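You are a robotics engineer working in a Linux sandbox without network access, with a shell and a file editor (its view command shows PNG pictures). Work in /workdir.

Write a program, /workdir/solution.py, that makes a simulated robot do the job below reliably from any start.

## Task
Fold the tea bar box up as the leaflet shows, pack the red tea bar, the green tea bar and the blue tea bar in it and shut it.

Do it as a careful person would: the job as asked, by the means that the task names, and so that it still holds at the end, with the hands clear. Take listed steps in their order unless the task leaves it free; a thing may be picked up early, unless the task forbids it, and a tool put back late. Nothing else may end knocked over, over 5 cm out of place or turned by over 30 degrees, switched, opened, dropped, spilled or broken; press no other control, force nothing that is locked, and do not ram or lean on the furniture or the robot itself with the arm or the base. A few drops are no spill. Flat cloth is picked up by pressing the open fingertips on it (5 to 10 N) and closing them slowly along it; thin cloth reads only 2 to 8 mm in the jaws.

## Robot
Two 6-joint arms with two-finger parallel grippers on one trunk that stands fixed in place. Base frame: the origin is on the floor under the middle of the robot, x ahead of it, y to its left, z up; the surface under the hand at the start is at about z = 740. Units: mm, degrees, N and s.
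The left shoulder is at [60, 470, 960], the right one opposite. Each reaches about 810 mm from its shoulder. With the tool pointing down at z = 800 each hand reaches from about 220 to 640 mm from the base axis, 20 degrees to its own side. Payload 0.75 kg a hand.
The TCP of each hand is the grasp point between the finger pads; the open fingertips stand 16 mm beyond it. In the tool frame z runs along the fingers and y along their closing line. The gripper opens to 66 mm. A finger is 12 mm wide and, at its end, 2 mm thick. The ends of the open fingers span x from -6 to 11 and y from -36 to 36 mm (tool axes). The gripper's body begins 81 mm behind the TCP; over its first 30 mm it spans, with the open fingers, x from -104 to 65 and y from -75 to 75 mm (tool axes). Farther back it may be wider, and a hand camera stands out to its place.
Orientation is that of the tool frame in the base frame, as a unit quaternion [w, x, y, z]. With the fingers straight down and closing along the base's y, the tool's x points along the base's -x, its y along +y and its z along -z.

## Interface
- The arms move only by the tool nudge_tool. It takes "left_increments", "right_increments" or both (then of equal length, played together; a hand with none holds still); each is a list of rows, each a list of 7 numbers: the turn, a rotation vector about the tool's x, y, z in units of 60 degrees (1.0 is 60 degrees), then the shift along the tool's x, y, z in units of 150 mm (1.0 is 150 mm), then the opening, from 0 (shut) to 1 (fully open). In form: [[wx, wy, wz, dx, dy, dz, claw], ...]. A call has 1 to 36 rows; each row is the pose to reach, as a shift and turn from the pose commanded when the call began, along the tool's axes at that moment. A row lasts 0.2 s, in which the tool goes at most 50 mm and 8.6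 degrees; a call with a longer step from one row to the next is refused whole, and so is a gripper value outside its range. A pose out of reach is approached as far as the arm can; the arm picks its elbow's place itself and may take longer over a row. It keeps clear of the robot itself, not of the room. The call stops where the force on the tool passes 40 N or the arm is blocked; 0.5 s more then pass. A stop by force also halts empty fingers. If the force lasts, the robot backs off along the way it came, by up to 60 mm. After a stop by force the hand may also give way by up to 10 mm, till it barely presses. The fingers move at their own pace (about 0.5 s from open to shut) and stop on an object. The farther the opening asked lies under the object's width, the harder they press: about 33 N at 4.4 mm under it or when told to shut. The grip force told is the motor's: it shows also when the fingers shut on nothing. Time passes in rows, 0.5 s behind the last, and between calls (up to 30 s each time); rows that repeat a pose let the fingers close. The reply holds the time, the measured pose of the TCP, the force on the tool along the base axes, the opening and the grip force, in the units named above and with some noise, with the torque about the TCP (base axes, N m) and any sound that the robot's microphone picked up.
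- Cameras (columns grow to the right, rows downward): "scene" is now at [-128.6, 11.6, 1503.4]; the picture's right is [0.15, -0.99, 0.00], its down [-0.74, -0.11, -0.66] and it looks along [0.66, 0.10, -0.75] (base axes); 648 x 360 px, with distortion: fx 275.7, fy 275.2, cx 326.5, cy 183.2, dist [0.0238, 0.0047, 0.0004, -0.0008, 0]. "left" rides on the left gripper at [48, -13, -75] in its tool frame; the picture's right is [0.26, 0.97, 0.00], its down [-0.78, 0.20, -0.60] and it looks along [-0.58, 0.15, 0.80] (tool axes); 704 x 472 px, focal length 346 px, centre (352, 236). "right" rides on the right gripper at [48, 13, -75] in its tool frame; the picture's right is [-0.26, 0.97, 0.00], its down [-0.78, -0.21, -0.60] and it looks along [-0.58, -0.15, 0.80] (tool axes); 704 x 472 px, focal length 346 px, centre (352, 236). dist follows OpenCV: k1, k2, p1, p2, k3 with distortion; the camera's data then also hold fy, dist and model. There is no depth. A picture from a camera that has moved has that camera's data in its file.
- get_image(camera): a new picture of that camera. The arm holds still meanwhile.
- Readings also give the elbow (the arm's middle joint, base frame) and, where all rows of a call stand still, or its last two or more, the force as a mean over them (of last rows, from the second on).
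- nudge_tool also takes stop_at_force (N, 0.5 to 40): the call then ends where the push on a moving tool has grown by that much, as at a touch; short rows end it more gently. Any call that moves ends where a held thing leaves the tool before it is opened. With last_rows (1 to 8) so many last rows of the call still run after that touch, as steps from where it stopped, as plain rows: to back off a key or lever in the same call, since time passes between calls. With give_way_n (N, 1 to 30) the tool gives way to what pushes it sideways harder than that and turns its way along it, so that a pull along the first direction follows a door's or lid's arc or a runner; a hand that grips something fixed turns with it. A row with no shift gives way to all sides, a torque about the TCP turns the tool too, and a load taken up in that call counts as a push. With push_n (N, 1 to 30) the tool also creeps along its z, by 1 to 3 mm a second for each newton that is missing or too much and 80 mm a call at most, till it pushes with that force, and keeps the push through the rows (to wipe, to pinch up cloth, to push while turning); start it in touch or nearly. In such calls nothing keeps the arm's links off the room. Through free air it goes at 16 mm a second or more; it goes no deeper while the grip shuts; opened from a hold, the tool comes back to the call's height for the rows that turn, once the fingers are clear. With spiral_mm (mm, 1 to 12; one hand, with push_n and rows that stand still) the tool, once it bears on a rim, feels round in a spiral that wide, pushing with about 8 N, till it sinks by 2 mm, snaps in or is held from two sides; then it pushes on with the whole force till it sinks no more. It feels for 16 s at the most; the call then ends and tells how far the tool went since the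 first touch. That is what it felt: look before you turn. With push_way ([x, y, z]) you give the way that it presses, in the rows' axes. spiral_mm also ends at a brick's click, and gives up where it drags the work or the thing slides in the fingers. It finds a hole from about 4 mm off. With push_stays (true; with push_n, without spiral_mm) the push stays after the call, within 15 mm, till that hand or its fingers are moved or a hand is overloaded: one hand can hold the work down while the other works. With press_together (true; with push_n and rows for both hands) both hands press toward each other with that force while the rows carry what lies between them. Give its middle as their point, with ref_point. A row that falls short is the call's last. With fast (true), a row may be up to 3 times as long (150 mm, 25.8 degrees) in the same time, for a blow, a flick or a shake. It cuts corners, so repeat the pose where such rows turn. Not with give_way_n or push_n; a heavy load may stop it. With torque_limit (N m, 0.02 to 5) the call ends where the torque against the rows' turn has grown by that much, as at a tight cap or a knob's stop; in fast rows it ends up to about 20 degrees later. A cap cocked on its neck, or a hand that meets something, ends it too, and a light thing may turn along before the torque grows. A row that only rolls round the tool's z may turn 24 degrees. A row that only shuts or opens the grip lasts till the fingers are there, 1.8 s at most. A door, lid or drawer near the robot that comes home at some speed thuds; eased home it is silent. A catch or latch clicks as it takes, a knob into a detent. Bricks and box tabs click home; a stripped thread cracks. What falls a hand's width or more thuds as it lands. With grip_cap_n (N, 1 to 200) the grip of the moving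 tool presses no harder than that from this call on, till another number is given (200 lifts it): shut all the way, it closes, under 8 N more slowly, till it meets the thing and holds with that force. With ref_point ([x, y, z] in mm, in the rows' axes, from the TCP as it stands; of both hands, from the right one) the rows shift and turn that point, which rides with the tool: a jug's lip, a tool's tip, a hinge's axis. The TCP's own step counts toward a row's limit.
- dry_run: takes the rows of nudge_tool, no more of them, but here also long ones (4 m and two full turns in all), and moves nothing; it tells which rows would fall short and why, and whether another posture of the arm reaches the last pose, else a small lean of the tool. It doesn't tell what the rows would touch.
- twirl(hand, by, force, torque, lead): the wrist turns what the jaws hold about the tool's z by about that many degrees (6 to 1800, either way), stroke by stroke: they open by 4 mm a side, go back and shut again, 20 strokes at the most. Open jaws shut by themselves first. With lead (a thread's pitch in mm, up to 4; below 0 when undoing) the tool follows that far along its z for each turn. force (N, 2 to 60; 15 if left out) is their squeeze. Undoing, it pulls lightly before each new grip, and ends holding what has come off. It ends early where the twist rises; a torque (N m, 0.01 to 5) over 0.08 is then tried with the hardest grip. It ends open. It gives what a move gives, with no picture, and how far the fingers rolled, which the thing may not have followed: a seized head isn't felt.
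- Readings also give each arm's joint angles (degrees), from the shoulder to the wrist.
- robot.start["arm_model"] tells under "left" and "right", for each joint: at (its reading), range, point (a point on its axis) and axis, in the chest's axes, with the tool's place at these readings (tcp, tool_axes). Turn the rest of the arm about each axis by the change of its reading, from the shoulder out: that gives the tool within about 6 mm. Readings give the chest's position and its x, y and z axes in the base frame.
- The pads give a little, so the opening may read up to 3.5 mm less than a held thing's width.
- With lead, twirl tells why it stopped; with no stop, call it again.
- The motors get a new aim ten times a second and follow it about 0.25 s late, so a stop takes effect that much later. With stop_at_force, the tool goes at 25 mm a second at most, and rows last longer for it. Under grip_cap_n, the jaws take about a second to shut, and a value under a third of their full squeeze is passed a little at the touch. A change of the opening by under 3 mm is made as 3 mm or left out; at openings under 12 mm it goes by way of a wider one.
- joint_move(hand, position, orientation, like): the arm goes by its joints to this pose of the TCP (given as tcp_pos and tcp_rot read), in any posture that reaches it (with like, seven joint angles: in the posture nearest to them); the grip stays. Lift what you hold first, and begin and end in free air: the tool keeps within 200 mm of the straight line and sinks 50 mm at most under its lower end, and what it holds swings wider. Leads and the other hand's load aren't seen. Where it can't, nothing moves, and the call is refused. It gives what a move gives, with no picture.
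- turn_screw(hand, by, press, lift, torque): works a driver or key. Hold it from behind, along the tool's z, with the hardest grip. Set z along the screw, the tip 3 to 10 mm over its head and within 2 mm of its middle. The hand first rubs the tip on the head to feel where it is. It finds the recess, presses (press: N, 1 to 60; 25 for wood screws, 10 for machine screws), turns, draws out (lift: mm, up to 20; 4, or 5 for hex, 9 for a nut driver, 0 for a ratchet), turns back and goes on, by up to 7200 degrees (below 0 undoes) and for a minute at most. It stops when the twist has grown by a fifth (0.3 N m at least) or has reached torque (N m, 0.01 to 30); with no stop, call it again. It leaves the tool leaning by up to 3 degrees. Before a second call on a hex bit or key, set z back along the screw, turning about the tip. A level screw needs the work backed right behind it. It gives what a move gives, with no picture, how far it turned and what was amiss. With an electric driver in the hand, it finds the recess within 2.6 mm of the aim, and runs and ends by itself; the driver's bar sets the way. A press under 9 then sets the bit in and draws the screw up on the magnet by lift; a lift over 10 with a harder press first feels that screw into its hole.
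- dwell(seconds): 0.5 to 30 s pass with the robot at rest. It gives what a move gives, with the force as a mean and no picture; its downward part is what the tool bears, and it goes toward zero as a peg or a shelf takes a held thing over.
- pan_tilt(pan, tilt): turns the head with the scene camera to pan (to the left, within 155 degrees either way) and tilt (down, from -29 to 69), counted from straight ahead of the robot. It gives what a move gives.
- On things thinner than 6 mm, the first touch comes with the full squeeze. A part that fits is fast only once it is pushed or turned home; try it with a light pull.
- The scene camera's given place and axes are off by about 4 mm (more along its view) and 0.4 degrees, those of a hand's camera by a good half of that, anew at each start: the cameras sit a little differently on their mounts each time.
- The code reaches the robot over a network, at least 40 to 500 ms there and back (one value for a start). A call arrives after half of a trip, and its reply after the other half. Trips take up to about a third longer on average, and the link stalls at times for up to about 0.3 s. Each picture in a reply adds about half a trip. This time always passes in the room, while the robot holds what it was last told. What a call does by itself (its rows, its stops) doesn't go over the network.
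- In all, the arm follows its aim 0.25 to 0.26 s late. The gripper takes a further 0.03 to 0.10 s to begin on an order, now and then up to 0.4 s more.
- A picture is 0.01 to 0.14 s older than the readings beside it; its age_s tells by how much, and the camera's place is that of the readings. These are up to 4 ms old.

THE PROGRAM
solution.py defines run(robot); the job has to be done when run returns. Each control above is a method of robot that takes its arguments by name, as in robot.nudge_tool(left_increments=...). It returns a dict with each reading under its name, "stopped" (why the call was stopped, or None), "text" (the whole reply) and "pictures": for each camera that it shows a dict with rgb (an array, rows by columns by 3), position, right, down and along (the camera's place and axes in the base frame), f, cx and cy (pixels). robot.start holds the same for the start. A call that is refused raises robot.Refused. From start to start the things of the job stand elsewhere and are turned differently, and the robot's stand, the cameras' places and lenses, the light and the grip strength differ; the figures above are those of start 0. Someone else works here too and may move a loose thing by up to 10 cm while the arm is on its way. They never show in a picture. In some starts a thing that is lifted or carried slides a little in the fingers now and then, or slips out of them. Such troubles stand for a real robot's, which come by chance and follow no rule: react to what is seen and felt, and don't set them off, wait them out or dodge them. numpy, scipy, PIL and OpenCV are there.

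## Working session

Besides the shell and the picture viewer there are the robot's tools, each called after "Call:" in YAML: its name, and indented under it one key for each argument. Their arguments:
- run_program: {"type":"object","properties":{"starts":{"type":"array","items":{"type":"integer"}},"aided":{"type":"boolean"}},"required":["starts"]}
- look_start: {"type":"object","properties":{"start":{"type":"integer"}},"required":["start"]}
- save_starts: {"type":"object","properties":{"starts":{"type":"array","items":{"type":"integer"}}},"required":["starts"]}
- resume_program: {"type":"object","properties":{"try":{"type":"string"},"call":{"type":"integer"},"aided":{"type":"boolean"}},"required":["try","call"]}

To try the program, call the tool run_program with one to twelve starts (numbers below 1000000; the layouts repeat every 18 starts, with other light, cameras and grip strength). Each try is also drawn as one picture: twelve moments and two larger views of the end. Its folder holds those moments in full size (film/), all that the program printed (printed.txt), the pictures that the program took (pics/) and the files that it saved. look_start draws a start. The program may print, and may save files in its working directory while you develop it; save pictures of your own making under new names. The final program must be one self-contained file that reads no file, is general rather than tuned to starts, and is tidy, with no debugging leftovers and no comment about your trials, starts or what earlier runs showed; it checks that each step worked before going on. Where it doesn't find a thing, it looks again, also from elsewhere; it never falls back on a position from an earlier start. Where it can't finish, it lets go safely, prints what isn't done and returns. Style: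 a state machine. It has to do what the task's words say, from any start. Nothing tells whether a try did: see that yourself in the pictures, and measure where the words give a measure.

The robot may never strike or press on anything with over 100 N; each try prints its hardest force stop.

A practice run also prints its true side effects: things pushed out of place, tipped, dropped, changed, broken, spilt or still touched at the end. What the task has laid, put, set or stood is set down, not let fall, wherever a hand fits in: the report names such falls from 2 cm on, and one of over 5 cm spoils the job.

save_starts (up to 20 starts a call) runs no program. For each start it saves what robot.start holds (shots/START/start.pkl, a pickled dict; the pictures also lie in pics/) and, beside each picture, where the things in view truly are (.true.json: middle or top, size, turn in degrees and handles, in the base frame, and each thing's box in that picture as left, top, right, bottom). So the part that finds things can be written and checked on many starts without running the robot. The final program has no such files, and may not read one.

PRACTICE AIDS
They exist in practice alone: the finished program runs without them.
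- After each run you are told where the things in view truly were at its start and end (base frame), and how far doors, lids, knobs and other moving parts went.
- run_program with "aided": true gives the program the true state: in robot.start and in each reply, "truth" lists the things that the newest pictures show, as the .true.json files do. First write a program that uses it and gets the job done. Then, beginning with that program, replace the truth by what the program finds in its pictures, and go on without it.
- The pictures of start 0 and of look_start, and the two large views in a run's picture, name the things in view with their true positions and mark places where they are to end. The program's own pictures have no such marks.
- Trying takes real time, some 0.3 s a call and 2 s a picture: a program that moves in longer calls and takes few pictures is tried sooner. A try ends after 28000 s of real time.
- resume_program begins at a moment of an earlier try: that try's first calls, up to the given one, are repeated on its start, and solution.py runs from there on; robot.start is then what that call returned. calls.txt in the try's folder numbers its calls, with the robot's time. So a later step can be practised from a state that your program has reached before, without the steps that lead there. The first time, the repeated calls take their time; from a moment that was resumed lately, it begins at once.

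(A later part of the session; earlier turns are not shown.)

View /tmp/m.png

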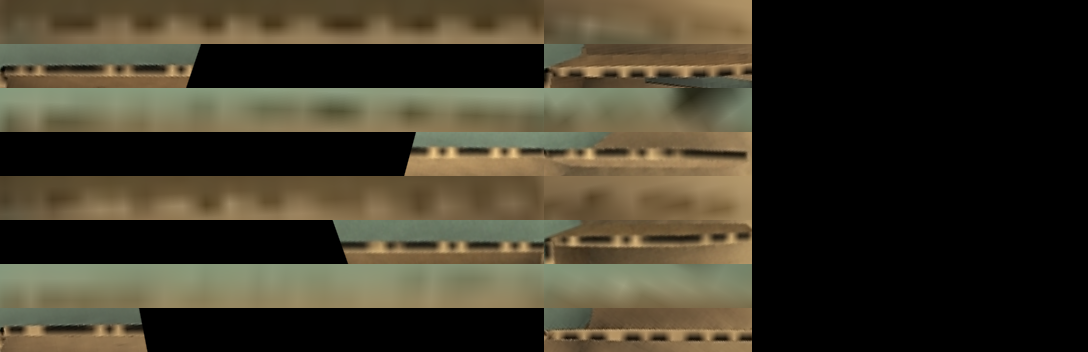

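```bash
cd /workdir; ls; wc -l src/*.py dev/*.py; cat dev/mk.sh; ls runs | tail -20
```

```text
__pycache__
dev
pics
runs
shots
solution.py
src
start0
   347 src/a_motion.py
   166 src/b_things.py
   329 src/c_vision.py
   194 src/d_hands.py
   576 src/e_job.py
    32 dev/base.py
    64 dev/box.py
    82 dev/e1.py
   196 dev/e2.py
   289 dev/e3.py
    74 dev/exp.py
    53 dev/fake.py
    81 dev/fake2.py
    53 dev/flat.py
    30 dev/kin.py
    13 dev/l.py
    23 dev/lib.py
    16 dev/mont.py
   327 dev/motion.py
     3 dev/r.py
    48 dev/seen.py
   122 dev/wrap.py
  3118 total
#!/bin/sh
# mk.sh [final | RUN_startN CALL] ; env STOP=state
cd /workdir
if [ "$1" = final ]; then cat src/[a-e]_*.py > solution.py; else
(cat src/[a-e]_*.py; echo "STOP='$STOP'; MAXFAIL=${MAXFAIL:-9}"; if [ -n "$1" ]; then python3 -c "import glob;print('STATE=',repr(open(glob.glob('runs/$1*/state$2.pkl')[0],'rb').read()))"; else echo STATE=None; fi; cat dev/wrap.py; [ -n "$EXTRA" ] && cat $EXTRA) > solution.py; fi
python3 -m py_compile solution.py
052_start4
053_start4
054_start4
055_start4
057_start1
057_start13
057_start5
057_start8
058_start13
059_start1
059_start12
059_start13
059_start3
059_start5
059_start8
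060_start1
060_start12
060_start3
060_start5
060_start8
```

```bash
cd /workdir; cat src/a_motion.py
```

```text
"""Folds the tea bar box, packs the three tea bars in it and shuts it.

The program fits a model of the box to its pictures. That tells where the box lies, how far each crease is folded
and, at the outset, by how much the arms and cameras are off. A state machine (Job) takes the box through the
leaflet's steps, looks at it after each, and repeats a step that has not worked. Lengths are in mm, angles in degrees.
"""
from collections import Counter, namedtuple

import cv2
import numpy as np
from scipy.ndimage import gaussian_filter1d
from scipy.spatial.transform import Rotation

HANDS = ("left", "right")
TABLE_Z = 740.0
X, Y, Z = np.eye(3)
FULL_OPENING = 66.0
TIP = 16.0


class Trouble(Exception):
    """A step did not go as it should."""


# ------------------------------------------------------------------ poses

def vec(*v):
    return np.array(v, float)


def unit(v):
    v = np.asarray(v, float)
    return v / np.linalg.norm(v)


def sin(degrees):
    return np.sin(np.radians(degrees))


def cos(degrees):
    return np.cos(np.radians(degrees))


def heading(degrees):
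    return vec(cos(degrees), sin(degrees))


def turn(v):
    """Rotation matrix of a rotation vector given in degrees."""
    x, y, z = v
    a = (x * x + y * y + z * z) ** 0.5
    if a < 1e-10:
        return np.eye(3)
    k = np.array([[0, -z, y], [z, 0, -x], [-y, x, 0]]) / a
    return np.eye(3) + sin(a) * k + (1 - cos(a)) * k @ k


def turn_of(R):
    """Rotation vector, in degrees, of a rotation matrix."""
    return np.degrees(cv2.Rodrigues(np.ascontiguousarray(R))[0].ravel()) if np.trace(R) < 2.99 \
        else np.degrees([R[2, 1] - R[1, 2], R[0, 2] - R[2, 0], R[1, 0] - R[0, 1]]) / 2


class Pose:
    """A rigid placement."""

    def __init__(self, p=(0, 0, 0), R=None):
        self.p = np.array(p, float)
        self.R = np.eye(3) if R is None else R

    def __matmul__(self, other):
        if isinstance(other, Pose):
            return Pose(self.p + self.R @ other.p, self.R @ other.R)
        return np.asarray(other, float) @ self.R.T + self.p

    def inverse(self):
        return Pose(-self.R.T @ self.p, self.R.T)

    def shifted(self, d):
        return Pose(self.p + d, self.R)


def tool_axes(along, closing):
    """Tool orientation with the fingers along one direction and the closing line nearest to another."""
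    z = unit(along)
    y = unit(closing - z * np.dot(closing, z))
    return np.array([np.cross(y, z), y, z]).T


def lying(place, height=TABLE_Z):
    """The frame of a thing that lies flat at a place given as x, y and yaw."""
    return Pose([*place[:2], height], turn(Z * place[2]))


# ------------------------------------------------------------------ arms

Step = namedtuple("Step", "q way command opening")


class Arm:
    """Kinematics of one arm, with its calibration and its joints' sag and friction."""

    JOINTS = [0, 1, 3, 4, 5, 6]
    EASY = np.array([45, 40, 60, 0, 70, 50])  # a posture in the middle of the work
    GIVE = np.array([0.5, 0.2, 0.25, 1.2, 0.35, 0.0])  # degrees per N m

    def __init__(self, start, hand):
        self.hand = hand
        self.side = s = 1 if hand == "left" else -1
        self.range = np.array(start["arm_model"][hand]["range"])[self.JOINTS]
        self.points = np.array([[60, 470 * s, 912], [60, 470 * s, 960], [119.55, 470 * s, 1260],
                                [119.55, 470 * s, 1460], [119.55, 470 * s, 1560], [119.55, 470 * s, 1664.7]])
        self.axes = np.array([-s * Z, Y, Y, -s * Z, Y, -s * Z])
        self.tcp = vec(119.55, 470 * s, 1759.75)
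        self.offset = np.zeros(6)
        self.lag = np.zeros((2, 6))
        self.opening = FULL_OPENING
        self.push = np.zeros(3)
        self.strain = np.zeros(6)
        self.take_reading(start)
        self.lose_track()

    def lose_track(self):
        """After a stop the commanded pose is not known: this guesses it from the readings."""
        self.aim, self.way, self.adrift = self.q.copy(), np.zeros(6), True
        self.command = self.command_for(self.q, self.way, -self.force)

    def forward(self, q, jacobian=False):
        R, t = np.eye(3), np.zeros(3)
        points, axes = np.empty((6, 3)), np.empty((6, 3))
        for i in range(6):
            points[i], axes[i] = R @ self.points[i] + t, R @ self.axes[i]
            R = R @ turn(self.axes[i] * q[i])
            t = points[i] - R @ self.points[i]
        pose = Pose(R @ self.tcp + t, R)
        if jacobian:
            return pose, np.r_[np.radians(np.cross(axes, pose.p - points).T), axes.T]
        return pose

    def inverse(self, pose, near):
        """The joint angles for a pose that lie nearest to the given ones, or None if it is out of reach."""
        s, upper, fore, crook = self.side, np.hypot(59.55, 300), 300.0, np.degrees(np.arctan2(59.55, 300))
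        x, y, z = pose.p - 199.75 * pose.R[:, 2] - self.points[1]
        bend = (x * x + y * y + z * z - upper ** 2 - fore ** 2) / (2 * upper * fore)
        if abs(bend) > 0.997:
            return None
        bend = np.degrees(np.arccos(bend))
        waist = np.degrees(np.arctan2(y, x))
        lean = np.degrees(np.arctan2(np.hypot(x, y), z) - np.arctan2(fore * sin(bend), upper + fore * cos(bend)))
        M = (turn(Z * waist) @ turn(Y * (lean + bend))).T @ pose.R
        best = None
        for flip in (1, -1):
            wrist = np.degrees([-s * np.arctan2(flip * M[1, 2], flip * M[0, 2]), flip * np.arccos(np.clip(M[2, 2], -1, 1)),
                                -s * np.arctan2(flip * M[2, 1], -flip * M[2, 0])])
            q = np.r_[-s * waist, lean - crook, bend + crook, wrist]
            if (q > self.range[:, 0] + 3).all() and (q < self.range[:, 1] - 3).all():
                if best is None or abs(q - near).sum() < abs(best - near).sum():
                    best = q
        return best

    def take_reading(self, reply):
        q = np.array(reply[self.hand + "_joint angles"])[self.JOINTS]
        now, J = self.forward(q, True)
        self.q = q + J[:3].T @ np.linalg.solve(J[:3] @ J[:3].T + 4 * np.eye(3), reply[self.hand + "_tcp_pos"] - now.p)
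        self.force = np.array(reply[self.hand + "_force"])
        self.width = reply[self.hand + "_grip_width"]

    @property
    def pose(self):
        """Where the tool truly is."""
        return self.forward(self.q + self.offset)

    @property
    def target(self):
        """Where the tool is meant to be."""
        return self.forward(self.aim + self.offset)

    @property
    def miss(self):
        """From where the fingertips are meant to be to where they are."""
        return self.pose @ (TIP * Z) - self.target @ (TIP * Z)

    def expected_lag(self, q, way):
        """By how much the joints come to rest off their command after moving the given ways."""
        reach = np.hypot(*(self.forward(q).p - self.points[0])[:2]) / 550
        sag = vec(0, 1.22 * reach, 0.55, 0.05, 0.15, 0)
        band = vec(0.28, 0.76 * reach ** 0.5, 0.45, 0.15, 0.15, 0.25)
        return sag - band * way + self.lag[0] * (1 - way) / 2 + self.lag[1] * (1 + way) / 2

    def learn_lag(self, before):
        """Corrects the expected lag by what was left over after a move through free air."""
        rest = self.q - self.aim
        for j in range(6):
            if (self.q[j] - before[j]) * self.way[j] > 0.1 and abs(rest[j]) < 1.5:
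                self.lag[int(self.way[j] > 0), j] += (0.5 if j < 3 else 0.3) * rest[j]

    def command_for(self, q, way, push):
        """The pose to command so that the joints come to rest at q and the fingertips press with that push."""
        pose, J = self.forward(q, True)
        torque = (np.degrees(J[:3].T @ push) + J[3:].T @ np.cross(TIP * pose.R[:, 2], push)) / 1000
        return self.forward(q - self.expected_lag(q, way) + self.GIVE * torque + self.strain)

    def steps(self, poses, openings, pushes=None):
        """The steps that take the tool through true poses."""
        q, way, steps, first = self.aim, self.way.copy(), [], None
        for pose, opening, self.push in zip(poses, openings, pushes or [self.push] * len(poses)):
            new = self.inverse(pose, q + self.offset)
            if new is None or abs(new - self.offset - q).max() > 60:
                raise Trouble(f"the {self.hand} hand can't reach {np.round(pose.p)}")
            new -= self.offset
            way = np.where(abs(new - q) > 0.01, np.sign(new - q), way)
            if self.push[2] < -1:
                way = np.where(abs(new - q) > 0.03, way, 0) * [1, 0, 1, 1, 1, 1] + [0, 1, 0, 0, 0, 0]
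            q = new
            first = first or Step(self.aim, way, self.command_for(self.aim, way, self.push), self.opening)
            steps.append(Step(q, way, self.command_for(q, way, self.push), float(opening)))
        return [first] + steps

    def row(self, step):
        move = self.command.inverse() @ step.command
        return [*(turn_of(move.R) / 60).tolist(), *(move.p / 150).tolist(), step.opening / FULL_OPENING]


def blend(a, b, t, pivot=0 * Z):
    """The pose at the share t of the way from a to b, with the tool point `pivot` going in a straight line."""
    R = turn(turn_of(b.R @ a.R.T) * t) @ a.R
    return Pose((a @ pivot) * (1 - t) + (b @ pivot) * t - R @ pivot, R)


def between(a, b, mm, degrees, pivot=0 * Z):
    """Evenly spaced poses from a to b, without a."""
    way = max(np.linalg.norm(b @ pivot - a @ pivot), np.linalg.norm(b.p - a.p))
    n = int(max(1, np.ceil(way / mm), np.ceil(np.linalg.norm(turn_of(b.R @ a.R.T)) / degrees)))
    return [blend(a, b, k / n, pivot) for k in range(1, n + 1)]


class Mover:
    """Plays paths of true tool poses on the robot."""

    def __init__(self, robot):
        self.robot = robot
        self.reply = robot.start
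        self.clicks = 0
        self.holder = None
        self.arms = {hand: Arm(robot.start, hand) for hand in HANDS}

    def note(self, reply):
        self.reply = reply
        self.clicks += reply["text"].count("click")
        for arm in self.arms.values():
            arm.take_reading(reply)

    def jump(self, hand, pose):
        """Goes to a pose by the joints, which also makes the commanded pose known."""
        arm = self.arms[hand]
        q = arm.inverse(pose, Arm.EASY)
        if q is None:
            raise Trouble(f"the {hand} hand can't reach {np.round(pose.p)}")
        q -= arm.offset
        way = np.where(abs(q - arm.q) > 0.3, np.sign(q - arm.q), 0)
        command = arm.forward(q - arm.expected_lag(q, way))
        x, y, z, w = Rotation.from_matrix(command.R).as_quat()
        self.note(self.robot.joint_move(hand=hand, position=command.p.tolist(), orientation=[w, x, y, z],
                                        like=np.insert(q, 2, 0).tolist()))
        arm.aim, arm.way, arm.command, arm.adrift = q, way, command, False

    def within_limits(self, steps, fast):
        """Splits the steps that are too long for one row."""
        limits = (120, 24) if fast else (47, 8.2)
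        fine = {hand: [] for hand in steps}
        last = {hand: self.arms[hand].command for hand in steps}
        for row in zip(*steps.values()):
            row = dict(zip(steps, row))
            parts = max(len(between(last[hand], step.command, *limits)) for hand, step in row.items())
            for hand, step in row.items():
                fine[hand] += [step._replace(command=blend(last[hand], step.command, k / parts))
                               for k in range(1, parts + 1)]
                last[hand] = step.command
        return fine

    def send(self, steps, **options):
        """Plays the steps of each hand, one a row; returns False if it ended because a held thing left the jaws."""
        count = max(map(len, steps.values()))
        steps = {hand: path + path[-1:] * (count - len(path)) for hand, path in steps.items()}
        steps = self.within_limits(steps, options.get("fast"))
        for first in range(0, max(map(len, steps.values())), 36):
            part = {hand: path[first:first + 36] for hand, path in steps.items()}
            rows = {hand + "_increments": [self.arms[hand].row(step) for step in part[hand]] for hand in part}
            self.note(self.robot.nudge_tool(**rows, **options))
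            for hand in part:
                arm = self.arms[hand]
                arm.aim, arm.way, arm.command, arm.opening = part[hand][-1]
            stop = self.reply["stopped"] or ("out of reach" in self.reply["text"] and "out of reach")
            if stop:
                self.recover(stop)
                return False
        return True

    def recover(self, stop):
        """A stop ends the commands of both arms. After a harmless one, the hand that holds down presses again."""
        holds = {hand: arm.target for hand, arm in self.arms.items() if hand == self.holder}
        for arm in self.arms.values():
            arm.lose_track()
        if "held" not in stop:
            raise Trouble(stop)
        for hand, pose in holds.items():
            self.play(hand, [pose])

    def play(self, hand, poses, openings=None, pushes=None, free=False, **options):
        """Plays one pose a row; the hand that holds the work down braces it against the other's pushes."""
        arm, before = self.arms[hand], self.arms[hand].q
        openings = np.broadcast_to(arm.opening if openings is None else openings, len(poses))
        steps = {hand: arm.steps(poses, openings, pushes)}
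        if self.holder not in (None, hand):
            other = self.arms[self.holder]
            braces = [vec(*-0.45 * push[:2], other.push[2]) for push in pushes or [arm.push] * len(poses)]
            if any((brace != other.push).any() for brace in braces):
                steps[other.hand] = other.steps([other.target] * len(poses), [other.opening] * len(poses), braces)
        done = self.send(steps, **options)
        if free and done and not arm.adrift:
            arm.learn_lag(before)
        return done

    def settle(self, hand, within):
        """Trims a free hand onto its target, joint by joint."""
        arm = self.arms[hand]
        for _ in range(4):
            if np.linalg.norm(arm.miss) < within:
                return
            miss = arm.aim - arm.q
            way = np.where(abs(miss) > [0.06, 0.06, 0.08, 0.18, 0.18, 0.4], np.sign(miss), 0)
            self.send({hand: [Step(arm.aim, way, arm.command_for(arm.aim, way, arm.push), arm.opening)]})
            for j in np.flatnonzero(way):
                arm.lag[int(way[j] > 0), j] += 0.8 * np.clip(arm.q[j] - arm.aim[j], -0.5, 0.5)

    def stiffen(self, hand, limit):
        """Makes up for what a load has bent the joints by, as long as the force stays under the limit."""
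        arm = self.arms[hand]
        if np.linalg.norm(arm.force) < limit:
            arm.strain = arm.strain + 0.8 * np.clip(arm.aim - arm.q, -1.2, 1.2)

    def go(self, hand, *poses, mm=30, degrees=7, opening=None, **options):
        """Takes a hand through the poses on straight lines."""
        rows = [self.arms[hand].target]
        for pose in poses:
            rows += between(rows[-1], pose, mm, degrees, TIP * Z)
        return self.play(hand, rows[1:], opening, **options)
```

```bash
cd /workdir; cat src/b_things.py; cat src/d_hands.py
```

```text
# ------------------------------------------------------------------ things

Panel = namedtuple("Panel", "parent hinge outward outline")
Contour = namedtuple("Contour", "owner points along outward")
CARD = 3.0
BAR = vec(85, 38, 18)


def mirrored(half):
    return half + [(-x, y) for x, y in half[::-1]]


def blank_panels():
    """The panels of the flat blank. x runs along the front wall, y from the front wall to the lid."""
    panels = {
        "base": Panel(None, None, None, mirrored([(86.5, -71.6), (86.5, 71.6)])),
        "front wall": Panel("base", (0, -71.6), -Y, mirrored([(87.5, -116.6), (87.5, -71.6)])),
        "wall top": Panel("front wall", (0, -116.6), -Y, mirrored([(83.5, -123.4), (83.5, -116.6)])),
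        "inner wall": Panel("wall top", (0, -123.4), -Y, mirrored(
            [(30, -165.5), (32, -168.5), (62, -168.5), (64, -165.5), (80.5, -165.5), (83.5, -123.4)])),
        "back wall": Panel("base", (0, 71.6), Y, mirrored([(86.5, 71.6), (86.5, 116.6)])),
        "lid": Panel("back wall", (0, 116.6), Y, mirrored([(82, 116.6), (82, 249.2)])),
        "flap": Panel("lid", (0, 249.2), Y, mirrored([(77.5, 249.2), (65, 286)])),
    }
    for end, s in (("near", -1), ("far", 1)):
        for name, parent, hinge, outward, outline in (
                (" side", "base", (86.5, 0), s * X, [(86.5, -68.2), (131.5, -68.2), (131.5, 68.2), (86.5, 68.2)]),
                (" front ear", end + " side", (109, -68.2), -Y,
                 [(89, -126), (120, -126), (130, -107), (130, -68.2), (89, -68.2)]),
                (" back ear", end + " side", (109, 68.2), Y,
                 [(89.6, 68.2), (130, 68.2), (130, 100), (120, 120.7), (89.6, 120.7)]),
                (" wing", "lid", (82, 183), s * X, [(82, 123.3), (89, 125), (96, 129.5), (103, 137), (111, 148),
                                                    (119, 163), (119, 229), (82, 243)])):
            outline = [(s * x, y) for x, y in outline][::s]
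            panels[end + name] = Panel(parent, (s * hinge[0], hinge[1]), outward, outline)
    return panels


PANELS = blank_panels()


def spaced(a, b, gap=6.0):
    """Points along a line, clear of its ends."""
    length = np.linalg.norm(b - a)
    return np.linspace(a, b, int(length / gap) + 2)[1:-1]


class Slabs:
    """A thing made of flat slabs, each a counterclockwise outline with a thickness and a frame."""

    def __init__(self, outlines, thickness):
        self.outlines = [np.c_[outline, np.zeros(len(outline))] for outline in outlines]
        self.thickness = thickness
        rim = [(k, point, unit(b - a)) for k, outline in enumerate(self.outlines)
               for a, b in zip(outline, np.roll(outline, -1, 0)) for point in spaced(a, b)]
        self.owner, self.points, self.along = map(np.array, zip(*rim))

    def contour(self, frames, eye):
        """The points of the slabs' edges that bound each slab as seen from the eye."""
        eyes = np.array([frame.inverse() @ eye for frame in frames])[self.owner]
        outward = np.cross(self.along, Z)
        facing = ((eyes - self.points) * outward).sum(1) > 0
        parts = []
        for seen, z, way in ((eyes[:, 2] > self.thickness, self.thickness, Z), (eyes[:, 2] < 0, 0, -Z)):
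            edge = seen != facing
            parts.append((self.owner[edge], self.points[edge] + z * Z, self.along[edge], outward[edge] + way))
        return Contour(*map(np.concatenate, zip(*parts)))

    def polygons(self, frames):
        """Polygons that together cover the slabs from any side."""
        for frame, outline in zip(frames, self.outlines):
            low, high = frame @ outline, frame @ (outline + self.thickness * Z)
            yield low
            yield high
            yield from np.stack([low, high, np.roll(high, 1, 0), np.roll(low, 1, 0)], 1)


class Box:
    """Where the box lies and how far each crease is folded."""

    shape = Slabs([panel.outline for panel in PANELS.values()], CARD)
    colour = "card"

    def __init__(self, place, angles=None):
        self.place = np.array(place, float)
        self.angles = dict(angles or dict.fromkeys(list(PANELS)[1:], 0.0))

    @property
    def pose(self):
        return lying(self.place)

    def panel_poses(self, angles=None):
        """For each panel, what takes points of the flat blank to where the panel has them."""
        poses = {"base": self.pose}
        for name, angle in {**self.angles, **(angles or {})}.items():
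            panel = PANELS[name]
            poses[name] = poses[panel.parent]
            if angle:
                R, hinge = turn(vec(panel.outward[1], -panel.outward[0], 0) * angle), vec(*panel.hinge, CARD / 2)
                poses[name] = poses[name] @ Pose(hinge - R @ hinge, R)
        return poses

    def frames(self):
        return list(self.panel_poses().values())

    def profile(self, names, angles, y, depth=0.0):
        """Where a line of the blank lies, out from and above the first of a run of creases, at those angles."""
        point = self.panel_poses(dict(zip(names, angles)))[names[-1]] @ vec(0, y, depth)
        return (self.crease(names[0]).inverse() @ point)[[0, 2]]

    def crease(self, name, along=0.0):
        """The frame of a crease: x out along the unfolded panel, y along the crease, z to the inner face."""
        panel = PANELS[name]
        R = np.array([panel.outward, np.cross(Z, panel.outward), Z]).T
        return self.panel_poses()[panel.parent] @ Pose(vec(*panel.hinge, 0) + R[:, 1] * along, R)


class Bar:
    """A tea bar that lies flat; x runs along it."""

    shape = Slabs([mirrored([(BAR[0] / 2, -BAR[1] / 2), (BAR[0] / 2, BAR[1] / 2)])], BAR[2])

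    def __init__(self, colour, place, floor=TABLE_Z):
        self.colour, self.place, self.floor = colour, np.array(place, float), floor

    @property
    def pose(self):
        return lying(self.place, self.floor)

    @property
    def corners(self):
        return self.pose @ self.shape.outlines[0]

    def frames(self):
        return [self.pose]


class Fingers:
    """The ends of a hand's fully open fingers, as its own camera sees them."""

    colour = "dark"
    EDGES = (((7.95, 35.65, 16), (12.1, 44.05, -4), (1, 1, 0)),
             ((-1.75, 33, 16), (7.95, 33, 16), (0, -1, 1)),
             ((-1.75, 33, 16), (-8.9, 34.95, -4), (-1, -1, 0)))

    def __init__(self, view):
        self.view = view
        self.shape = self

    def frames(self):
        return [self.view.tool]

    @staticmethod
    def contour(frames, eye):
        edge = []
        for s in (1, -1):
            for a, b, outward in Fingers.EDGES:
                a, b, outward = np.array([a, b, outward]) * [1, s, 1]
                edge += [(0, point, unit(b - a), outward) for point in spaced(a, b, 2.0)]
        return Contour(*map(np.array, zip(*edge)))

    @staticmethod
    def polygons(frames):
        return []


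# ------------------------------------------------------------------ moves

PLATFORM = vec(165, 850)  # x and z of the front edge of the robot's own platform
BODY = np.array([(x, y, -77) for x in (-32, 27) for y in (-75, 75)]
                + [(-104, y, -95) for y in (-26, 26)] + [(65, y, -66) for y in (-26, 26)], float)
PAD_X, PAD_HALF_WIDTH = 2.5, 6.0


def leaning(closing, x=0.0, y=0.0):
    """Tool orientation with the hand leaning toward +x and +y by those angles."""
    return tool_axes(-vec(sin(x) / cos(x), sin(y) / cos(y), 1), closing)


def fingertip(point, normal, axes, opening=0.0, finger=0):
    """The tool pose in which one fingertip (+1 or -1) or both (0) rest on a plane at a point."""
    middle = vec(PAD_X, finger * (opening / 2 + 1), TIP)
    half = vec(PAD_HALF_WIDTH, 1 if finger else opening / 2 + 2, 0)
    return Pose(point + normal * (abs(normal @ axes) @ half) - axes @ middle, axes)


class Across:
    """Tool poses that close across a crease, given by where a pad's end is, out from the crease and above it."""

    def __init__(self, frame, closing):
        self.frame = frame
        self.out = frame.R[:, 0]
        self.sense = 1 if self.out @ closing < 0 else -1

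    def __call__(self, point, tilt, opening=0.0, outer=False, lean=0.0):
        """A tilt above 0 leans the hand in over the crease, a lean above 0 along it to the robot's left."""
        R = turn(-X * lean * np.sign(self.frame.R[1, 1])) @ tool_axes([sin(tilt), 0, -cos(tilt)], -self.sense * X)
        pad = vec(PAD_X, self.sense * opening / (-2 if outer else 2), TIP)
        return self.frame @ Pose(vec(point[0], 0, point[1] + PAD_HALF_WIDTH * abs(sin(lean))) - R @ pad, R)


class Hands(Mover):
    """The moves that the job's steps are made of."""

    def __init__(self, robot):
        super().__init__(robot)
        self.clutter = np.zeros(PLAN.shape[:2], np.uint8)

    def awkwardness(self, hand, pose):
        """What speaks against a pose; infinite if the arm can't well take it or the hand has no room there."""
        q = self.arms[hand].inverse(pose, Arm.EASY)
        body = pose @ BODY
        gap = np.linalg.norm(np.maximum(body[:, [0, 2]] - PLATFORM, 0), axis=1).min()
        if q is None or q[2] < 30 or q[4] < 14 or abs(q[5]) > 160 or gap < 18 or body[:, 2].min() < TABLE_Z + 22:
            return np.inf
        cells = (body[None, :, :2] - PLAN[0, 0, :2])[..., ::-1] / PLAN_STEP
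        return abs(q[5] - Arm.EASY[5]) / 20 + 2 * max(0, 46 - q[2]) + 10 * sample(self.clutter, cells).sum()

    def route(self, hand, *poses):
        """Rows through free air: the fingertips go straight, and the hand turns as its joints do."""
        arm = self.arms[hand]
        rows, q = [arm.target], arm.aim + arm.offset
        for pose in poses:
            new, tips = arm.inverse(pose, Arm.EASY), (rows[-1] @ (TIP * Z), pose @ (TIP * Z))
            if new is None:
                raise Trouble(f"the {hand} hand can't reach {np.round(pose.p)}")
            count = int(max(np.linalg.norm(tips[1] - tips[0]) / 50, abs(new - q).max() / 15)) + 1
            for t in np.arange(1, count + 1) / count:
                straight = arm.forward(q + (new - q) * t)
                row = straight.shifted(tips[0] + (tips[1] - tips[0]) * t - straight @ (TIP * Z))
                rows.append(straight if arm.inverse(row, q) is None else row)
            rows.append(pose)
            q = new
        return rows[1:]

    def anchor(self, hand):
        """In free air, makes the commanded pose known again after a stop."""
        if self.arms[hand].adrift:
            self.jump(hand, self.arms[hand].target)

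    def travel(self, hand, *poses, opening=None):
        self.anchor(hand)
        self.play(hand, self.route(hand, *poses), opening, free=True, fast=True)

    def approach(self, hand, pose, opening, back=60 * Z, via=(), within=2.0):
        """Comes to a pose from where `back` points, and trims the hand onto it."""
        self.anchor(hand)
        above, near = pose.shifted(back), pose.shifted(6 * unit(back))
        rows = self.route(hand, *via, above) + between(above, near, 25, 8) + between(near, pose, 4, 8)
        self.play(hand, rows, opening, free=True, fast=True)
        if np.linalg.norm(self.arms[hand].miss) > 12:
            raise Trouble(f"the {hand} hand met something on its way")
        self.settle(hand, within)

    def press(self, hand, pose, force, opening, above=60, via=()):
        """Sets the fingertips down and keeps them pressing."""
        arm = self.arms[hand]
        self.approach(hand, pose.shifted(5 * Z), opening, above * Z, via, 3)
        self.play(hand, [pose.shifted(z * Z) for z in (2.5, 0, -2, -1, 0)],
                  pushes=[-share * force * Z for share in (0, 0, 0, 0.4, 0.8)])
        for _ in range(3):
            missing = force - arm.force[2]
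            if abs(arm.miss[2]) > 6:
                raise Trouble(f"the {hand} hand did not touch down where it should")
            if abs(missing) < 3.5:
                break
            arm.push = arm.push - np.clip(0.8 * missing, -0.3 * force, 0.5 * force) * Z
            self.go(hand, pose)

    def lift(self, hand, height=75):
        """Stops pressing and takes the fingertips straight up to that height over the table."""
        arm = self.arms[hand]
        arm.push, arm.strain = np.zeros(3), np.zeros(6)
        if hand == self.holder:
            self.holder = None
        rise = TABLE_Z + height - (arm.target @ (TIP * Z))[2]
        if rise > 4:
            self.go(hand, arm.target.shifted(2 * Z), arm.target.shifted(rise * Z))

    def insist(self, hand, within, limit):
        """Works against a load till the hand is on its target or the force has reached the limit."""
        arm = self.arms[hand]
        for _ in range(3):
            if np.linalg.norm(arm.miss) < within or np.linalg.norm(arm.force) > limit:
                break
            self.stiffen(hand, limit)
            self.play(hand, [arm.target])

    def follow(self, hand, poses, openings, chunk=3, within=2.5, limit=24):
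        """Follows a path against a load, a few poses at a time."""
        openings = np.broadcast_to(openings, len(poses))
        for k in range(0, len(poses), chunk):
            part = slice(k, k + chunk)
            if not self.play(hand, poses[part], openings[part]):
                self.play(hand, poses[part][-1:], openings[part][-1:])
            self.insist(hand, within, limit)
        self.arms[hand].strain = np.zeros(6)

    def drag_path(self, hand, thing, spots, goal, opening):
        """The easiest path on which both fingertips rest on one of the spots of a thing till it is at the goal, or None."""
        move = goal - thing.place
        frames = [lying(p) for p in np.linspace(thing.place, goal, int(np.hypot(*move[:2]) / 18 + abs(move[2]) / 4) + 3)]
        touches = [(abs(lean) / 2 + 20 * rank, fingertip(spot, Z, turn(Z * yaw) @ leaning(Y, lean), opening))
                   for rank, spot in enumerate(spots) for yaw in range(0, 360, 30)
                   for lean in (-44, -37, -28, -15, 0, 15, 28, 37)]
        costs = [cost + sum(self.awkwardness(hand, frame @ touch) for frame in (frames[0], frames[-1]))
                 for cost, touch in touches]
        return [frame @ touches[np.argmin(costs)][1] for frame in frames] if min(costs) < np.inf else None

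    def drag(self, paths, opening, force):
        """Presses the hands down at the start of their paths and slides what lies under them along."""
        steps = {}
        for hand, path in paths.items():
            if path is None:
                raise Trouble(f"the {hand} hand can't get at the thing")
            self.press(hand, path[0], force, opening)
        for hand, path in paths.items():
            arm, way = self.arms[hand], path[-1].p - path[0].p
            friction = 0.25 * force * way / max(np.linalg.norm(way), 20)
            steps[hand] = arm.steps(path[1:], [opening] * len(path), [arm.push + friction] * len(path))
        self.send(steps)
        for hand in paths:
            self.insist(hand, 4, 25)
        for hand in paths:
            self.lift(hand, 90)

    def lever(self, hand, across, length, top, force, tilt, opening, via=()):
        """Pushes a pad against the edge of a flat panel and lifts the panel by that friction up to the angle `top`."""
        arm, out, first, sure = self.arms[hand], across.out, np.degrees(5 / length), 24

        def at(angle, clear=0.0):
            return across(length * heading(angle) + [clear, 2 * sin(-tilt)], tilt, opening, outer=True)

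        def rise(low, high, push):
            angles = np.linspace(low, high, int(max((high - low) / 8, np.radians(high - low) * length / 11)) + 2)
            behind = np.clip(-arm.miss[2], 0, 8)
            self.play(hand, [at(a).shifted(behind * Z) for a in angles],
                      pushes=[-push * cos(a) * out - Z * max(0, force * sin(a) - 7) for a in angles])

        def caught():
            return arm.miss @ out > -6 or arm.force @ out > force / 2

        for attempt in range(3):
            self.press(hand, at(0, 6), 14, opening, *((12,) if attempt else (60, via)))
            down, push = arm.push, 1.2 * force
            self.play(hand, [at(0, 4), at(0, 2)] + [at(0)] * 5 + [at(first / 2), at(first)],
                      pushes=[down - share * push * out for share in (0.4, 0.8, 1, 1)]
                      + [share * down - push * out for share in (0.7, 0.45, 0.2, 0, 0)])
            if caught():
                push += 1.2 * np.clip(force - arm.force @ out, -4, 8)
                rise(first, sure, push)
            if caught():
                rise(sure, top, 0.9 * push)
                arm.push = np.zeros(3)
                return [at(top), at(top - 8, 5 + length / 30), at(top - 18, 8 + length / 24)]
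            arm.push, force = np.zeros(3), 1.12 * force
            self.play(hand, [at(sure), at(sure, length * (1 - cos(sure)) + 6)])
        raise Trouble("the finger slips off the panel's edge")
```

```bash
cd /workdir; cat src/c_vision.py
```

```text
# ------------------------------------------------------------------ seeing

Unknown = namedtuple("Unknown", "holder key expected spread")
Trace = namedtuple("Trace", "view thing owner points planes weight")

HEAD_TILT = 52
CLEAR_Y = -180.0  # the box is worked on to the left of this line
PLAN_STEP = 4.0
PLAN_X, PLAN_Y = np.arange(100, 840, PLAN_STEP), np.arange(-460, 800, PLAN_STEP)
PLAN = np.stack(np.meshgrid(PLAN_X, PLAN_Y, [TABLE_Z], indexing="ij"), -1)[:, :, 0]
WORK_TOP = (abs(PLAN[..., 0] - 450) < 200) & (abs(PLAN[..., 1] - 100) < 450)


def sample(image, pixels):
    """An image's values between its pixels; 0 outside it."""
    u, v = np.moveaxis(pixels.astype(np.float32), -1, 0)
    return cv2.remap(image.astype(np.float32), u, v, cv2.INTER_LINEAR).reshape(u.shape + image.shape[2:])


def painted(size, polygons):
    """A mask of the given polygons."""
    mask = np.zeros(size, np.uint8)
    for polygon in polygons:
        cv2.fillPoly(mask, [np.round(np.clip(polygon, -3000, 3000) * 8).astype(np.int32)], 1, shift=3)
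    return mask


def given_pose(picture):
    """Where a picture's data say that its camera was."""
    return Pose(picture["position"], turn(turn_of(np.array([picture[k] for k in ("right", "down", "along")]).T)))


class Camera:
    """What is known of a camera: how far it sits off its given place, and the table's tint in it."""

    def __init__(self, picture, arm=None):
        self.arm = arm
        self.seat = arm and arm.forward(arm.q).inverse() @ given_pose(picture)
        self.mount = np.zeros(6)
        self.tint = None

    def unknowns(self):
        """Its mount's turn and shift and, on an arm, the errors of the joint readings."""
        found = [Unknown(self.mount, k, 0, s) for k, s in enumerate([0.35] * 3 + [3.0] * 3)]
        if self.arm:
            found += [Unknown(self.arm.offset, k, 0, s) for k, s in enumerate([1.0, 0.6, 0.6, 2.5, 2.0, 3.0])]
        return found


class View:
    """One picture, with its pixels sorted by colour."""

    def __init__(self, camera, picture):
        self.camera, arm = camera, camera.arm
        self.focal = vec(picture["f"], picture.get("fy", picture["f"]))
        self.centre = vec(picture["cx"], picture["cy"]) - 0.5
        self.distortion = picture.get("dist")
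        self.given = given_pose(picture)
        self.q = arm and arm.inverse(self.given @ camera.seat.inverse(), arm.q)
        self.sort(cv2.GaussianBlur(picture["rgb"].astype(np.float32), (0, 0), 0.9 if arm else 0.6) + 4)

    def sort(self, rgb):
        """Sorts the pixels by their tint against the pale green of the table."""
        light, tint = rgb.mean(2), np.log(rgb[..., :2] / rgb[..., 1:])
        if self.camera.tint is None:
            top = sample(np.dstack([tint, light]), self.pixels(PLAN))[WORK_TOP]
            top = top[(top[:, 0] < 0.01) & (top[:, 2] > 0.6 * np.percentile(top[:, 2], 95))]
            self.camera.tint = np.median(top[:, :2], 0)
        red, yellow = np.moveaxis(tint - self.camera.tint, 2, 0)
        greyness, bright = 0.435 * red - 0.9 * yellow, np.percentile(light, 85)
        self.light = light
        self.masks = {
            "table": (abs(red - 0.02) < 0.13) & (abs(yellow) < 0.14) & (greyness < 0.12) & (light > 0.3 * bright),
            "card": (abs(red - 0.38) < 0.22) & (abs(greyness + 0.07) < 0.17) & (light > 0.22 * bright),
            "dark": light < 0.5 * bright,
        }
        print_size = np.ones((9, 9) if self.camera.arm else (3, 3))
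        for colour, mask in (("red", (red > 0.62) & (red > 6 * yellow + 0.3)),
                             ("green", (yellow - red > 0.26) & (red < -0.1)),
                             ("blue", (yellow + red < -0.22) & (yellow < -0.23))):
            mask = (mask & (light > 0.18 * bright)).astype(np.uint8)
            self.masks[colour] = cv2.morphologyEx(mask, cv2.MORPH_CLOSE, print_size) > 0
        self.greenness = rgb[..., 1] * np.exp(self.camera.tint[0] + 0.31) - rgb[..., 0]

    @property
    def tool(self):
        return self.camera.arm.forward(self.q + self.camera.arm.offset)

    @property
    def pose(self):
        mount = Pose(self.camera.mount[3:], turn(self.camera.mount[:3]))
        return self.tool @ mount @ self.camera.seat if self.camera.arm else self.given @ mount

    def pixels(self, points):
        local = self.pose.inverse() @ points
        p = np.clip(local[..., :2] / np.maximum(local[..., 2:], 1.0), -4, 4)
        if self.distortion is not None:
            k1, k2, p1, p2, k3 = self.distortion
            r, xy = (p * p).sum(-1, keepdims=True), p.prod(-1, keepdims=True)
            p = p * (1 + r * (k1 + r * (k2 + r * k3))) + 2 * xy * [p1, p2] + (r + 2 * p * p) * [p2, p1]
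        return p * self.focal + self.centre

    def plan(self, image, height=0.0):
        """An image as seen from straight above, for things at that height over the table."""
        return sample(image, self.pixels(PLAN + height * Z))

    def shadow(self, thing):
        """The polygons of the table that a thing hides."""
        eye = self.pose.p
        for polygon in thing.shape.polygons(thing.frames()):
            yield (eye + (polygon - eye) * (eye[2] - TABLE_Z) / np.maximum(eye[2] - polygon[:, 2:], 10))[:, :2]

    def cover(self, thing):
        """The pixels that a thing should cover."""
        polygons = list(thing.shape.polygons(thing.frames()))
        if not polygons:
            return np.zeros(self.light.shape, np.uint8)
        ends = np.cumsum([len(polygon) for polygon in polygons])[:-1]
        return painted(self.light.shape, np.split(self.pixels(np.concatenate(polygons)), ends))

    def contrast(self, colour):
        """The pixels inside a thing of that colour, those around it, and an image that rises from one to the other."""
        if colour == "card":
            return self.masks["card"], self.masks["table"], self.greenness
        if colour == "dark":
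            return self.masks["dark"], ~self.masks["dark"], self.light
        return self.masks[colour], self.masks["card"] | self.masks["table"], 60.0 * ~self.masks[colour]

    def trace(self, thing, reach):
        """Pairs the points of a thing's outline with the edges seen up to `reach` mm from them."""
        eye, frames = self.pose, thing.frames()
        owner, local, along, outward = thing.shape.contour(frames, eye.p)
        points = placed(frames, owner, local)
        along, outward = (placed(frames, owner, local + way) - points for way in (along, outward))
        across = np.cross(along, points - eye.p)
        across *= np.sign((across * outward).sum(1, keepdims=True)) / np.linalg.norm(across, axis=1, keepdims=True)
        grain = np.linalg.norm(points - eye.p, axis=1, keepdims=True) / self.focal[0]
        step = np.minimum(grain / 2, 0.75)
        margin, count = 8, int(reach / np.median(step))
        offsets = np.arange(-count - margin, count + margin + 1) * step
        pixels = self.pixels(points[:, None] + across[:, None] * offsets[..., None])
        inside, around, image = self.contrast(thing.colour)
        rise = np.gradient(gaussian_filter1d(sample(image, pixels), 1.5), axis=1)[:, margin:-margin]
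        rise *= (sample(inside, pixels)[:, :-2 * margin] > 0.5) & (sample(around, pixels)[:, 2 * margin:] > 0.5)
        offsets = offsets[:, margin:-margin]
        best = np.argmax(rise * (1 - 0.5 * abs(offsets) / reach), 1)[:, None]
        seen = points + across * np.take_along_axis(offsets, best, 1)
        free = sample(self.cover(thing), self.pixels(points + across * np.maximum(5, 1.6 * grain))[None])[0] < 0.5
        good = free & (np.take_along_axis(rise, best, 1)[:, 0] > 1.0) & (abs(best[:, 0] - count) < count)
        planes = np.cross(along, seen - eye.p) @ eye.R
        planes /= np.linalg.norm(planes, axis=1, keepdims=True)
        return Trace(self, thing, owner[good], local[good], planes[good], 1 / (0.5 + 0.4 * grain[good, 0]))


def placed(frames, owner, points):
    """Points given in their owners' frames, in the base frame."""
    R, p = np.array([frame.R for frame in frames]), np.array([frame.p for frame in frames])
    return np.einsum("nij,nj->ni", R[owner], points) + p[owner]


def misses(traces):
    """How far each traced point lies from its edge, in units of the error to be expected."""
    eyes = {view: view.pose.inverse() for view in {trace.view for trace in traces}}
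    frames = {thing: thing.frames() for thing in {trace.thing for trace in traces}}
    return np.concatenate([((eyes[t.view] @ placed(frames[t.thing], t.owner, t.points)) * t.planes).sum(1) * t.weight
                           for t in traces])


def adjust(sightings, unknowns, reaches):
    """Changes the unknowns till the outlines of the things fit the views; returns how many points fit."""
    expected, spread = np.array([(u.expected, u.spread) for u in unknowns], float).T
    for reach in reaches:
        traces = [view.trace(thing, reach) for view, thing in sightings]
        now, off = np.array([u.holder[u.key] for u in unknowns]), misses(traces)
        slopes = []
        for u, value in zip(unknowns, now):
            u.holder[u.key] = value + 0.02
            slopes.append((misses(traces) - off) / 0.02)
            u.holder[u.key] = value
        slopes, change = np.array(slopes), np.zeros(len(now))
        for scale in np.geomspace(reach, max(reach / 8, 0.8), 8):
            weighted = slopes * 0.25 / (1 + ((off + change @ slopes) / scale) ** 2) * min(1, 6 / reach) ** 2
            change = np.linalg.solve(weighted @ slopes.T + np.diag(spread ** -2),
                                     (expected - now) / spread ** 2 - weighted @ off)
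        for u, value in zip(unknowns, now + change):
            u.holder[u.key] = value
    return int((abs(misses(traces)) < 1.5).sum())


def place_unknowns(thing, spread=30.0):
    return [Unknown(thing.place, k, thing.place[k], spread) for k in range(3)]


def search(view, thing, yaws, loyalty=0.0):
    """Moves a thing to where on the table it best fits a view, with a bonus for staying; returns how well it fits."""
    inside, around, _ = view.contrast(thing.colour)
    half = int(1.5 * abs(thing.shape.points).max() / PLAN_STEP) + 8
    evidence = cv2.copyMakeBorder(view.plan(np.dstack([inside, around])), *[half] * 4, cv2.BORDER_CONSTANT)
    old = thing.place.copy()
    near = loyalty * (np.linalg.norm(PLAN[..., :2] - old[:2], axis=2) < 7)
    best = 0, old
    for thing.place[2] in yaws:
        cover = painted((2 * half + 1,) * 2, [((polygon - thing.place[:2]) / PLAN_STEP + half)[:, ::-1]
                                              for polygon in view.shadow(thing)]).astype(np.float32)
        pattern = np.dstack([2 * cover - cv2.dilate(cover, np.ones((9, 9))), -cover]) / cover.sum()
        scores = cv2.matchTemplate(evidence, pattern, cv2.TM_CCORR) + near * (abs(thing.place[2] - old[2]) < 5)
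        _, score, _, (j, i) = cv2.minMaxLoc(scores)
        if score > best[0]:
            best = score, (PLAN_X[i], PLAN_Y[j], thing.place[2])
    thing.place[:] = best[1]
    return best[0]


def search_fold(views, box, name):
    """Sets a crease to the angle at which the box covers the most card and the least table in the views."""
    expected, scores = box.angles[name], {}
    evidence = [(view.masks["card"].astype(float) - view.masks["table"])
                * (np.linalg.norm(view.pose.p - box.pose.p) / view.focal[0]) ** 2 for view in views]
    for box.angles[name] in np.arange(expected % 5 - 55, 125, 5):
        angle = box.angles[name]
        scores[angle] = sum(e[view.cover(box) > 0].sum() for view, e in zip(views, evidence)) - 3 * abs(angle - expected)
    box.angles[name] = max(scores, key=scores.get)


def free_spot(view, bar, shoulder):
    """The cost of sliding a bar clear of the box's work place to where it can be taken, and the place to slide it to."""
    def cells(points):
        return ((points[..., :2] - PLAN[0, 0, :2]) / PLAN_STEP)[..., ::-1]

    own = cv2.dilate(painted(PLAN.shape[:2], map(cells, view.shadow(bar))), np.ones((5, 5)))
    blocked = cv2.morphologyEx(((view.plan(view.masks["table"]) < 0.5) & (own == 0)).astype(np.float32),
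                               cv2.MORPH_OPEN, np.ones((3, 3)))
    corners = (bar.corners - bar.pose.p)[:, :2]
    foot = painted((45, 45), [corners[:, ::-1] / PLAN_STEP + 22]).astype(np.float32)
    touching, crowding = (cv2.filter2D(blocked, -1, cv2.dilate(foot, np.ones((k, k)))) for k in (3, 15))
    goals = PLAN[::2, ::2, :2].reshape(-1, 2)
    goals = goals[(goals[:, 0] > 290) & (goals[:, 1] + corners[:, 1].max() < CLEAR_Y - 18)
                  & (abs(np.linalg.norm(goals - shoulder[:2], axis=1) - 430) < 115)]
    ways = cells(np.linspace(bar.place[:2], goals, 20))
    length = np.linalg.norm(goals - bar.place[:2], axis=1)
    cost = length * (1 + 0.5 * sample(touching, ways).mean(0)) + 6 * sample(crowding, ways[-1:])[0]
    return cost.min() - length[cost.argmin()], vec(*goals[cost.argmin()], bar.place[2])


class Eyes:
    """Takes the pictures and keeps what they have shown."""

    def __init__(self, robot, arms):
        self.robot = robot
        self.cameras = {name: Camera(robot.start["pictures"][name], arms.get(name)) for name in ("scene", *HANDS)}
        self.flat_sightings = []

    def look(self, name):
        return View(self.cameras[name], self.robot.get_image(camera=name)["pictures"][name])

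    def scene_views(self):
        """Views of the table with the head straight on and then, as long as more are asked for, turned aside."""
        yield self.look("scene")
        for pan in (25, -25):
            self.robot.pan_tilt(pan=pan, tilt=HEAD_TILT)
            view = self.look("scene")
            self.robot.pan_tilt(pan=0, tilt=HEAD_TILT)
            yield view

    def find_blank(self):
        """The flat blank, and the view that shows it."""
        for view in self.scene_views():
            box = Box([400, 50, 0])
            if search(view, box, range(-90, 91, 4)) > 0.3:
                adjust([(view, box)], place_unknowns(box), (12, 6, 4))
                return box, view
        raise Trouble("the flat box is not to be seen")

    def calibrate(self, box, views):
        """Fits the arms' and the cameras' errors to these and all earlier views of the flat blank."""
        blank = Box(box.place)
        self.flat_sightings += [(view, blank) for view in views]
        fingers = [(view, Fingers(view)) for view in views if view.camera.arm]
        known = {name: camera.unknowns() for name, camera in self.cameras.items()}
        places = [u for b in {b: 0 for _, b in self.flat_sightings} for u in place_unknowns(b)]
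        adjust(fingers, [u for hand in HANDS for u in known[hand][3:6]], (7, 3))
        if len(self.flat_sightings) == len(views):
            joints = [u for hand in HANDS for u in known[hand][6:]]
            adjust(self.flat_sightings, places + known["scene"] + joints, (45, 32, 22, 14, 9))
        adjust(self.flat_sightings + fingers, places + sum(known.values(), []), (6, 4, 3, 2))
        box.place[:] = blank.place
        for hand in HANDS:
            off = misses([view.trace(blank, 5) for view in views if view.camera is self.cameras[hand]])
            if (abs(off) < 1.5).sum() < max(60, 0.7 * len(off)):
                self.flat_sightings.clear()
                raise Trouble(f"the {hand} hand's pictures do not fit the flat box")

    def inspect(self, box, folds=(), hands=()):
        """Brings the box's place up to date, and its folds, of which those named may be far from what is expected."""
        views = [self.look(name) for name in ("scene", *hands)]
        expected, old = dict(box.angles), box.place.copy()
        for name in folds:
            search_fold(views, box, name)
        if search(views[0], box, old[2] + np.arange(-30, 31, 3), loyalty=0.04) < 0.2:
            box.place[:] = old
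            raise Trouble("the box is not to be seen")
        if np.linalg.norm(box.place[:2] - old[:2]) < 7 and abs(box.place[2] - old[2]) < 5:
            box.place[:] = old
        else:
            box.angles.update(expected)
            for name in folds:
                search_fold(views, box, name)
        angles = [Unknown(box.angles, name, angle, 10 if name in folds else 3)
                  for name, angle in box.angles.items() if angle or name in folds]
        adjust([(view, box) for view in views], place_unknowns(box, 8) + angles, (9, 6, 4, 3))
        return views

    def find_bar(self, colour, views):
        """The bar of that colour as the first of the views that shows it has it, or None."""
        for view in views:
            bar = Bar(colour, [420, -200, 0])
            if search(view, bar, range(0, 180, 15)) > 0.1 and search(view, bar, range(0, 180, 6)) > 0.27:
                adjust([(view, bar)], place_unknowns(bar), (12, 6, 4))
                return bar
        return None


def clutter_in(view):
    """The plan of what stands on the far part of the table besides the box and the bars."""
    other = ~np.any(list(view.masks.values()), 0)
    return cv2.morphologyEx((view.plan(other) > 0.5).astype(np.uint8), cv2.MORPH_OPEN, np.ones((5, 5))) \
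        * (PLAN[..., 0] > 400)
```

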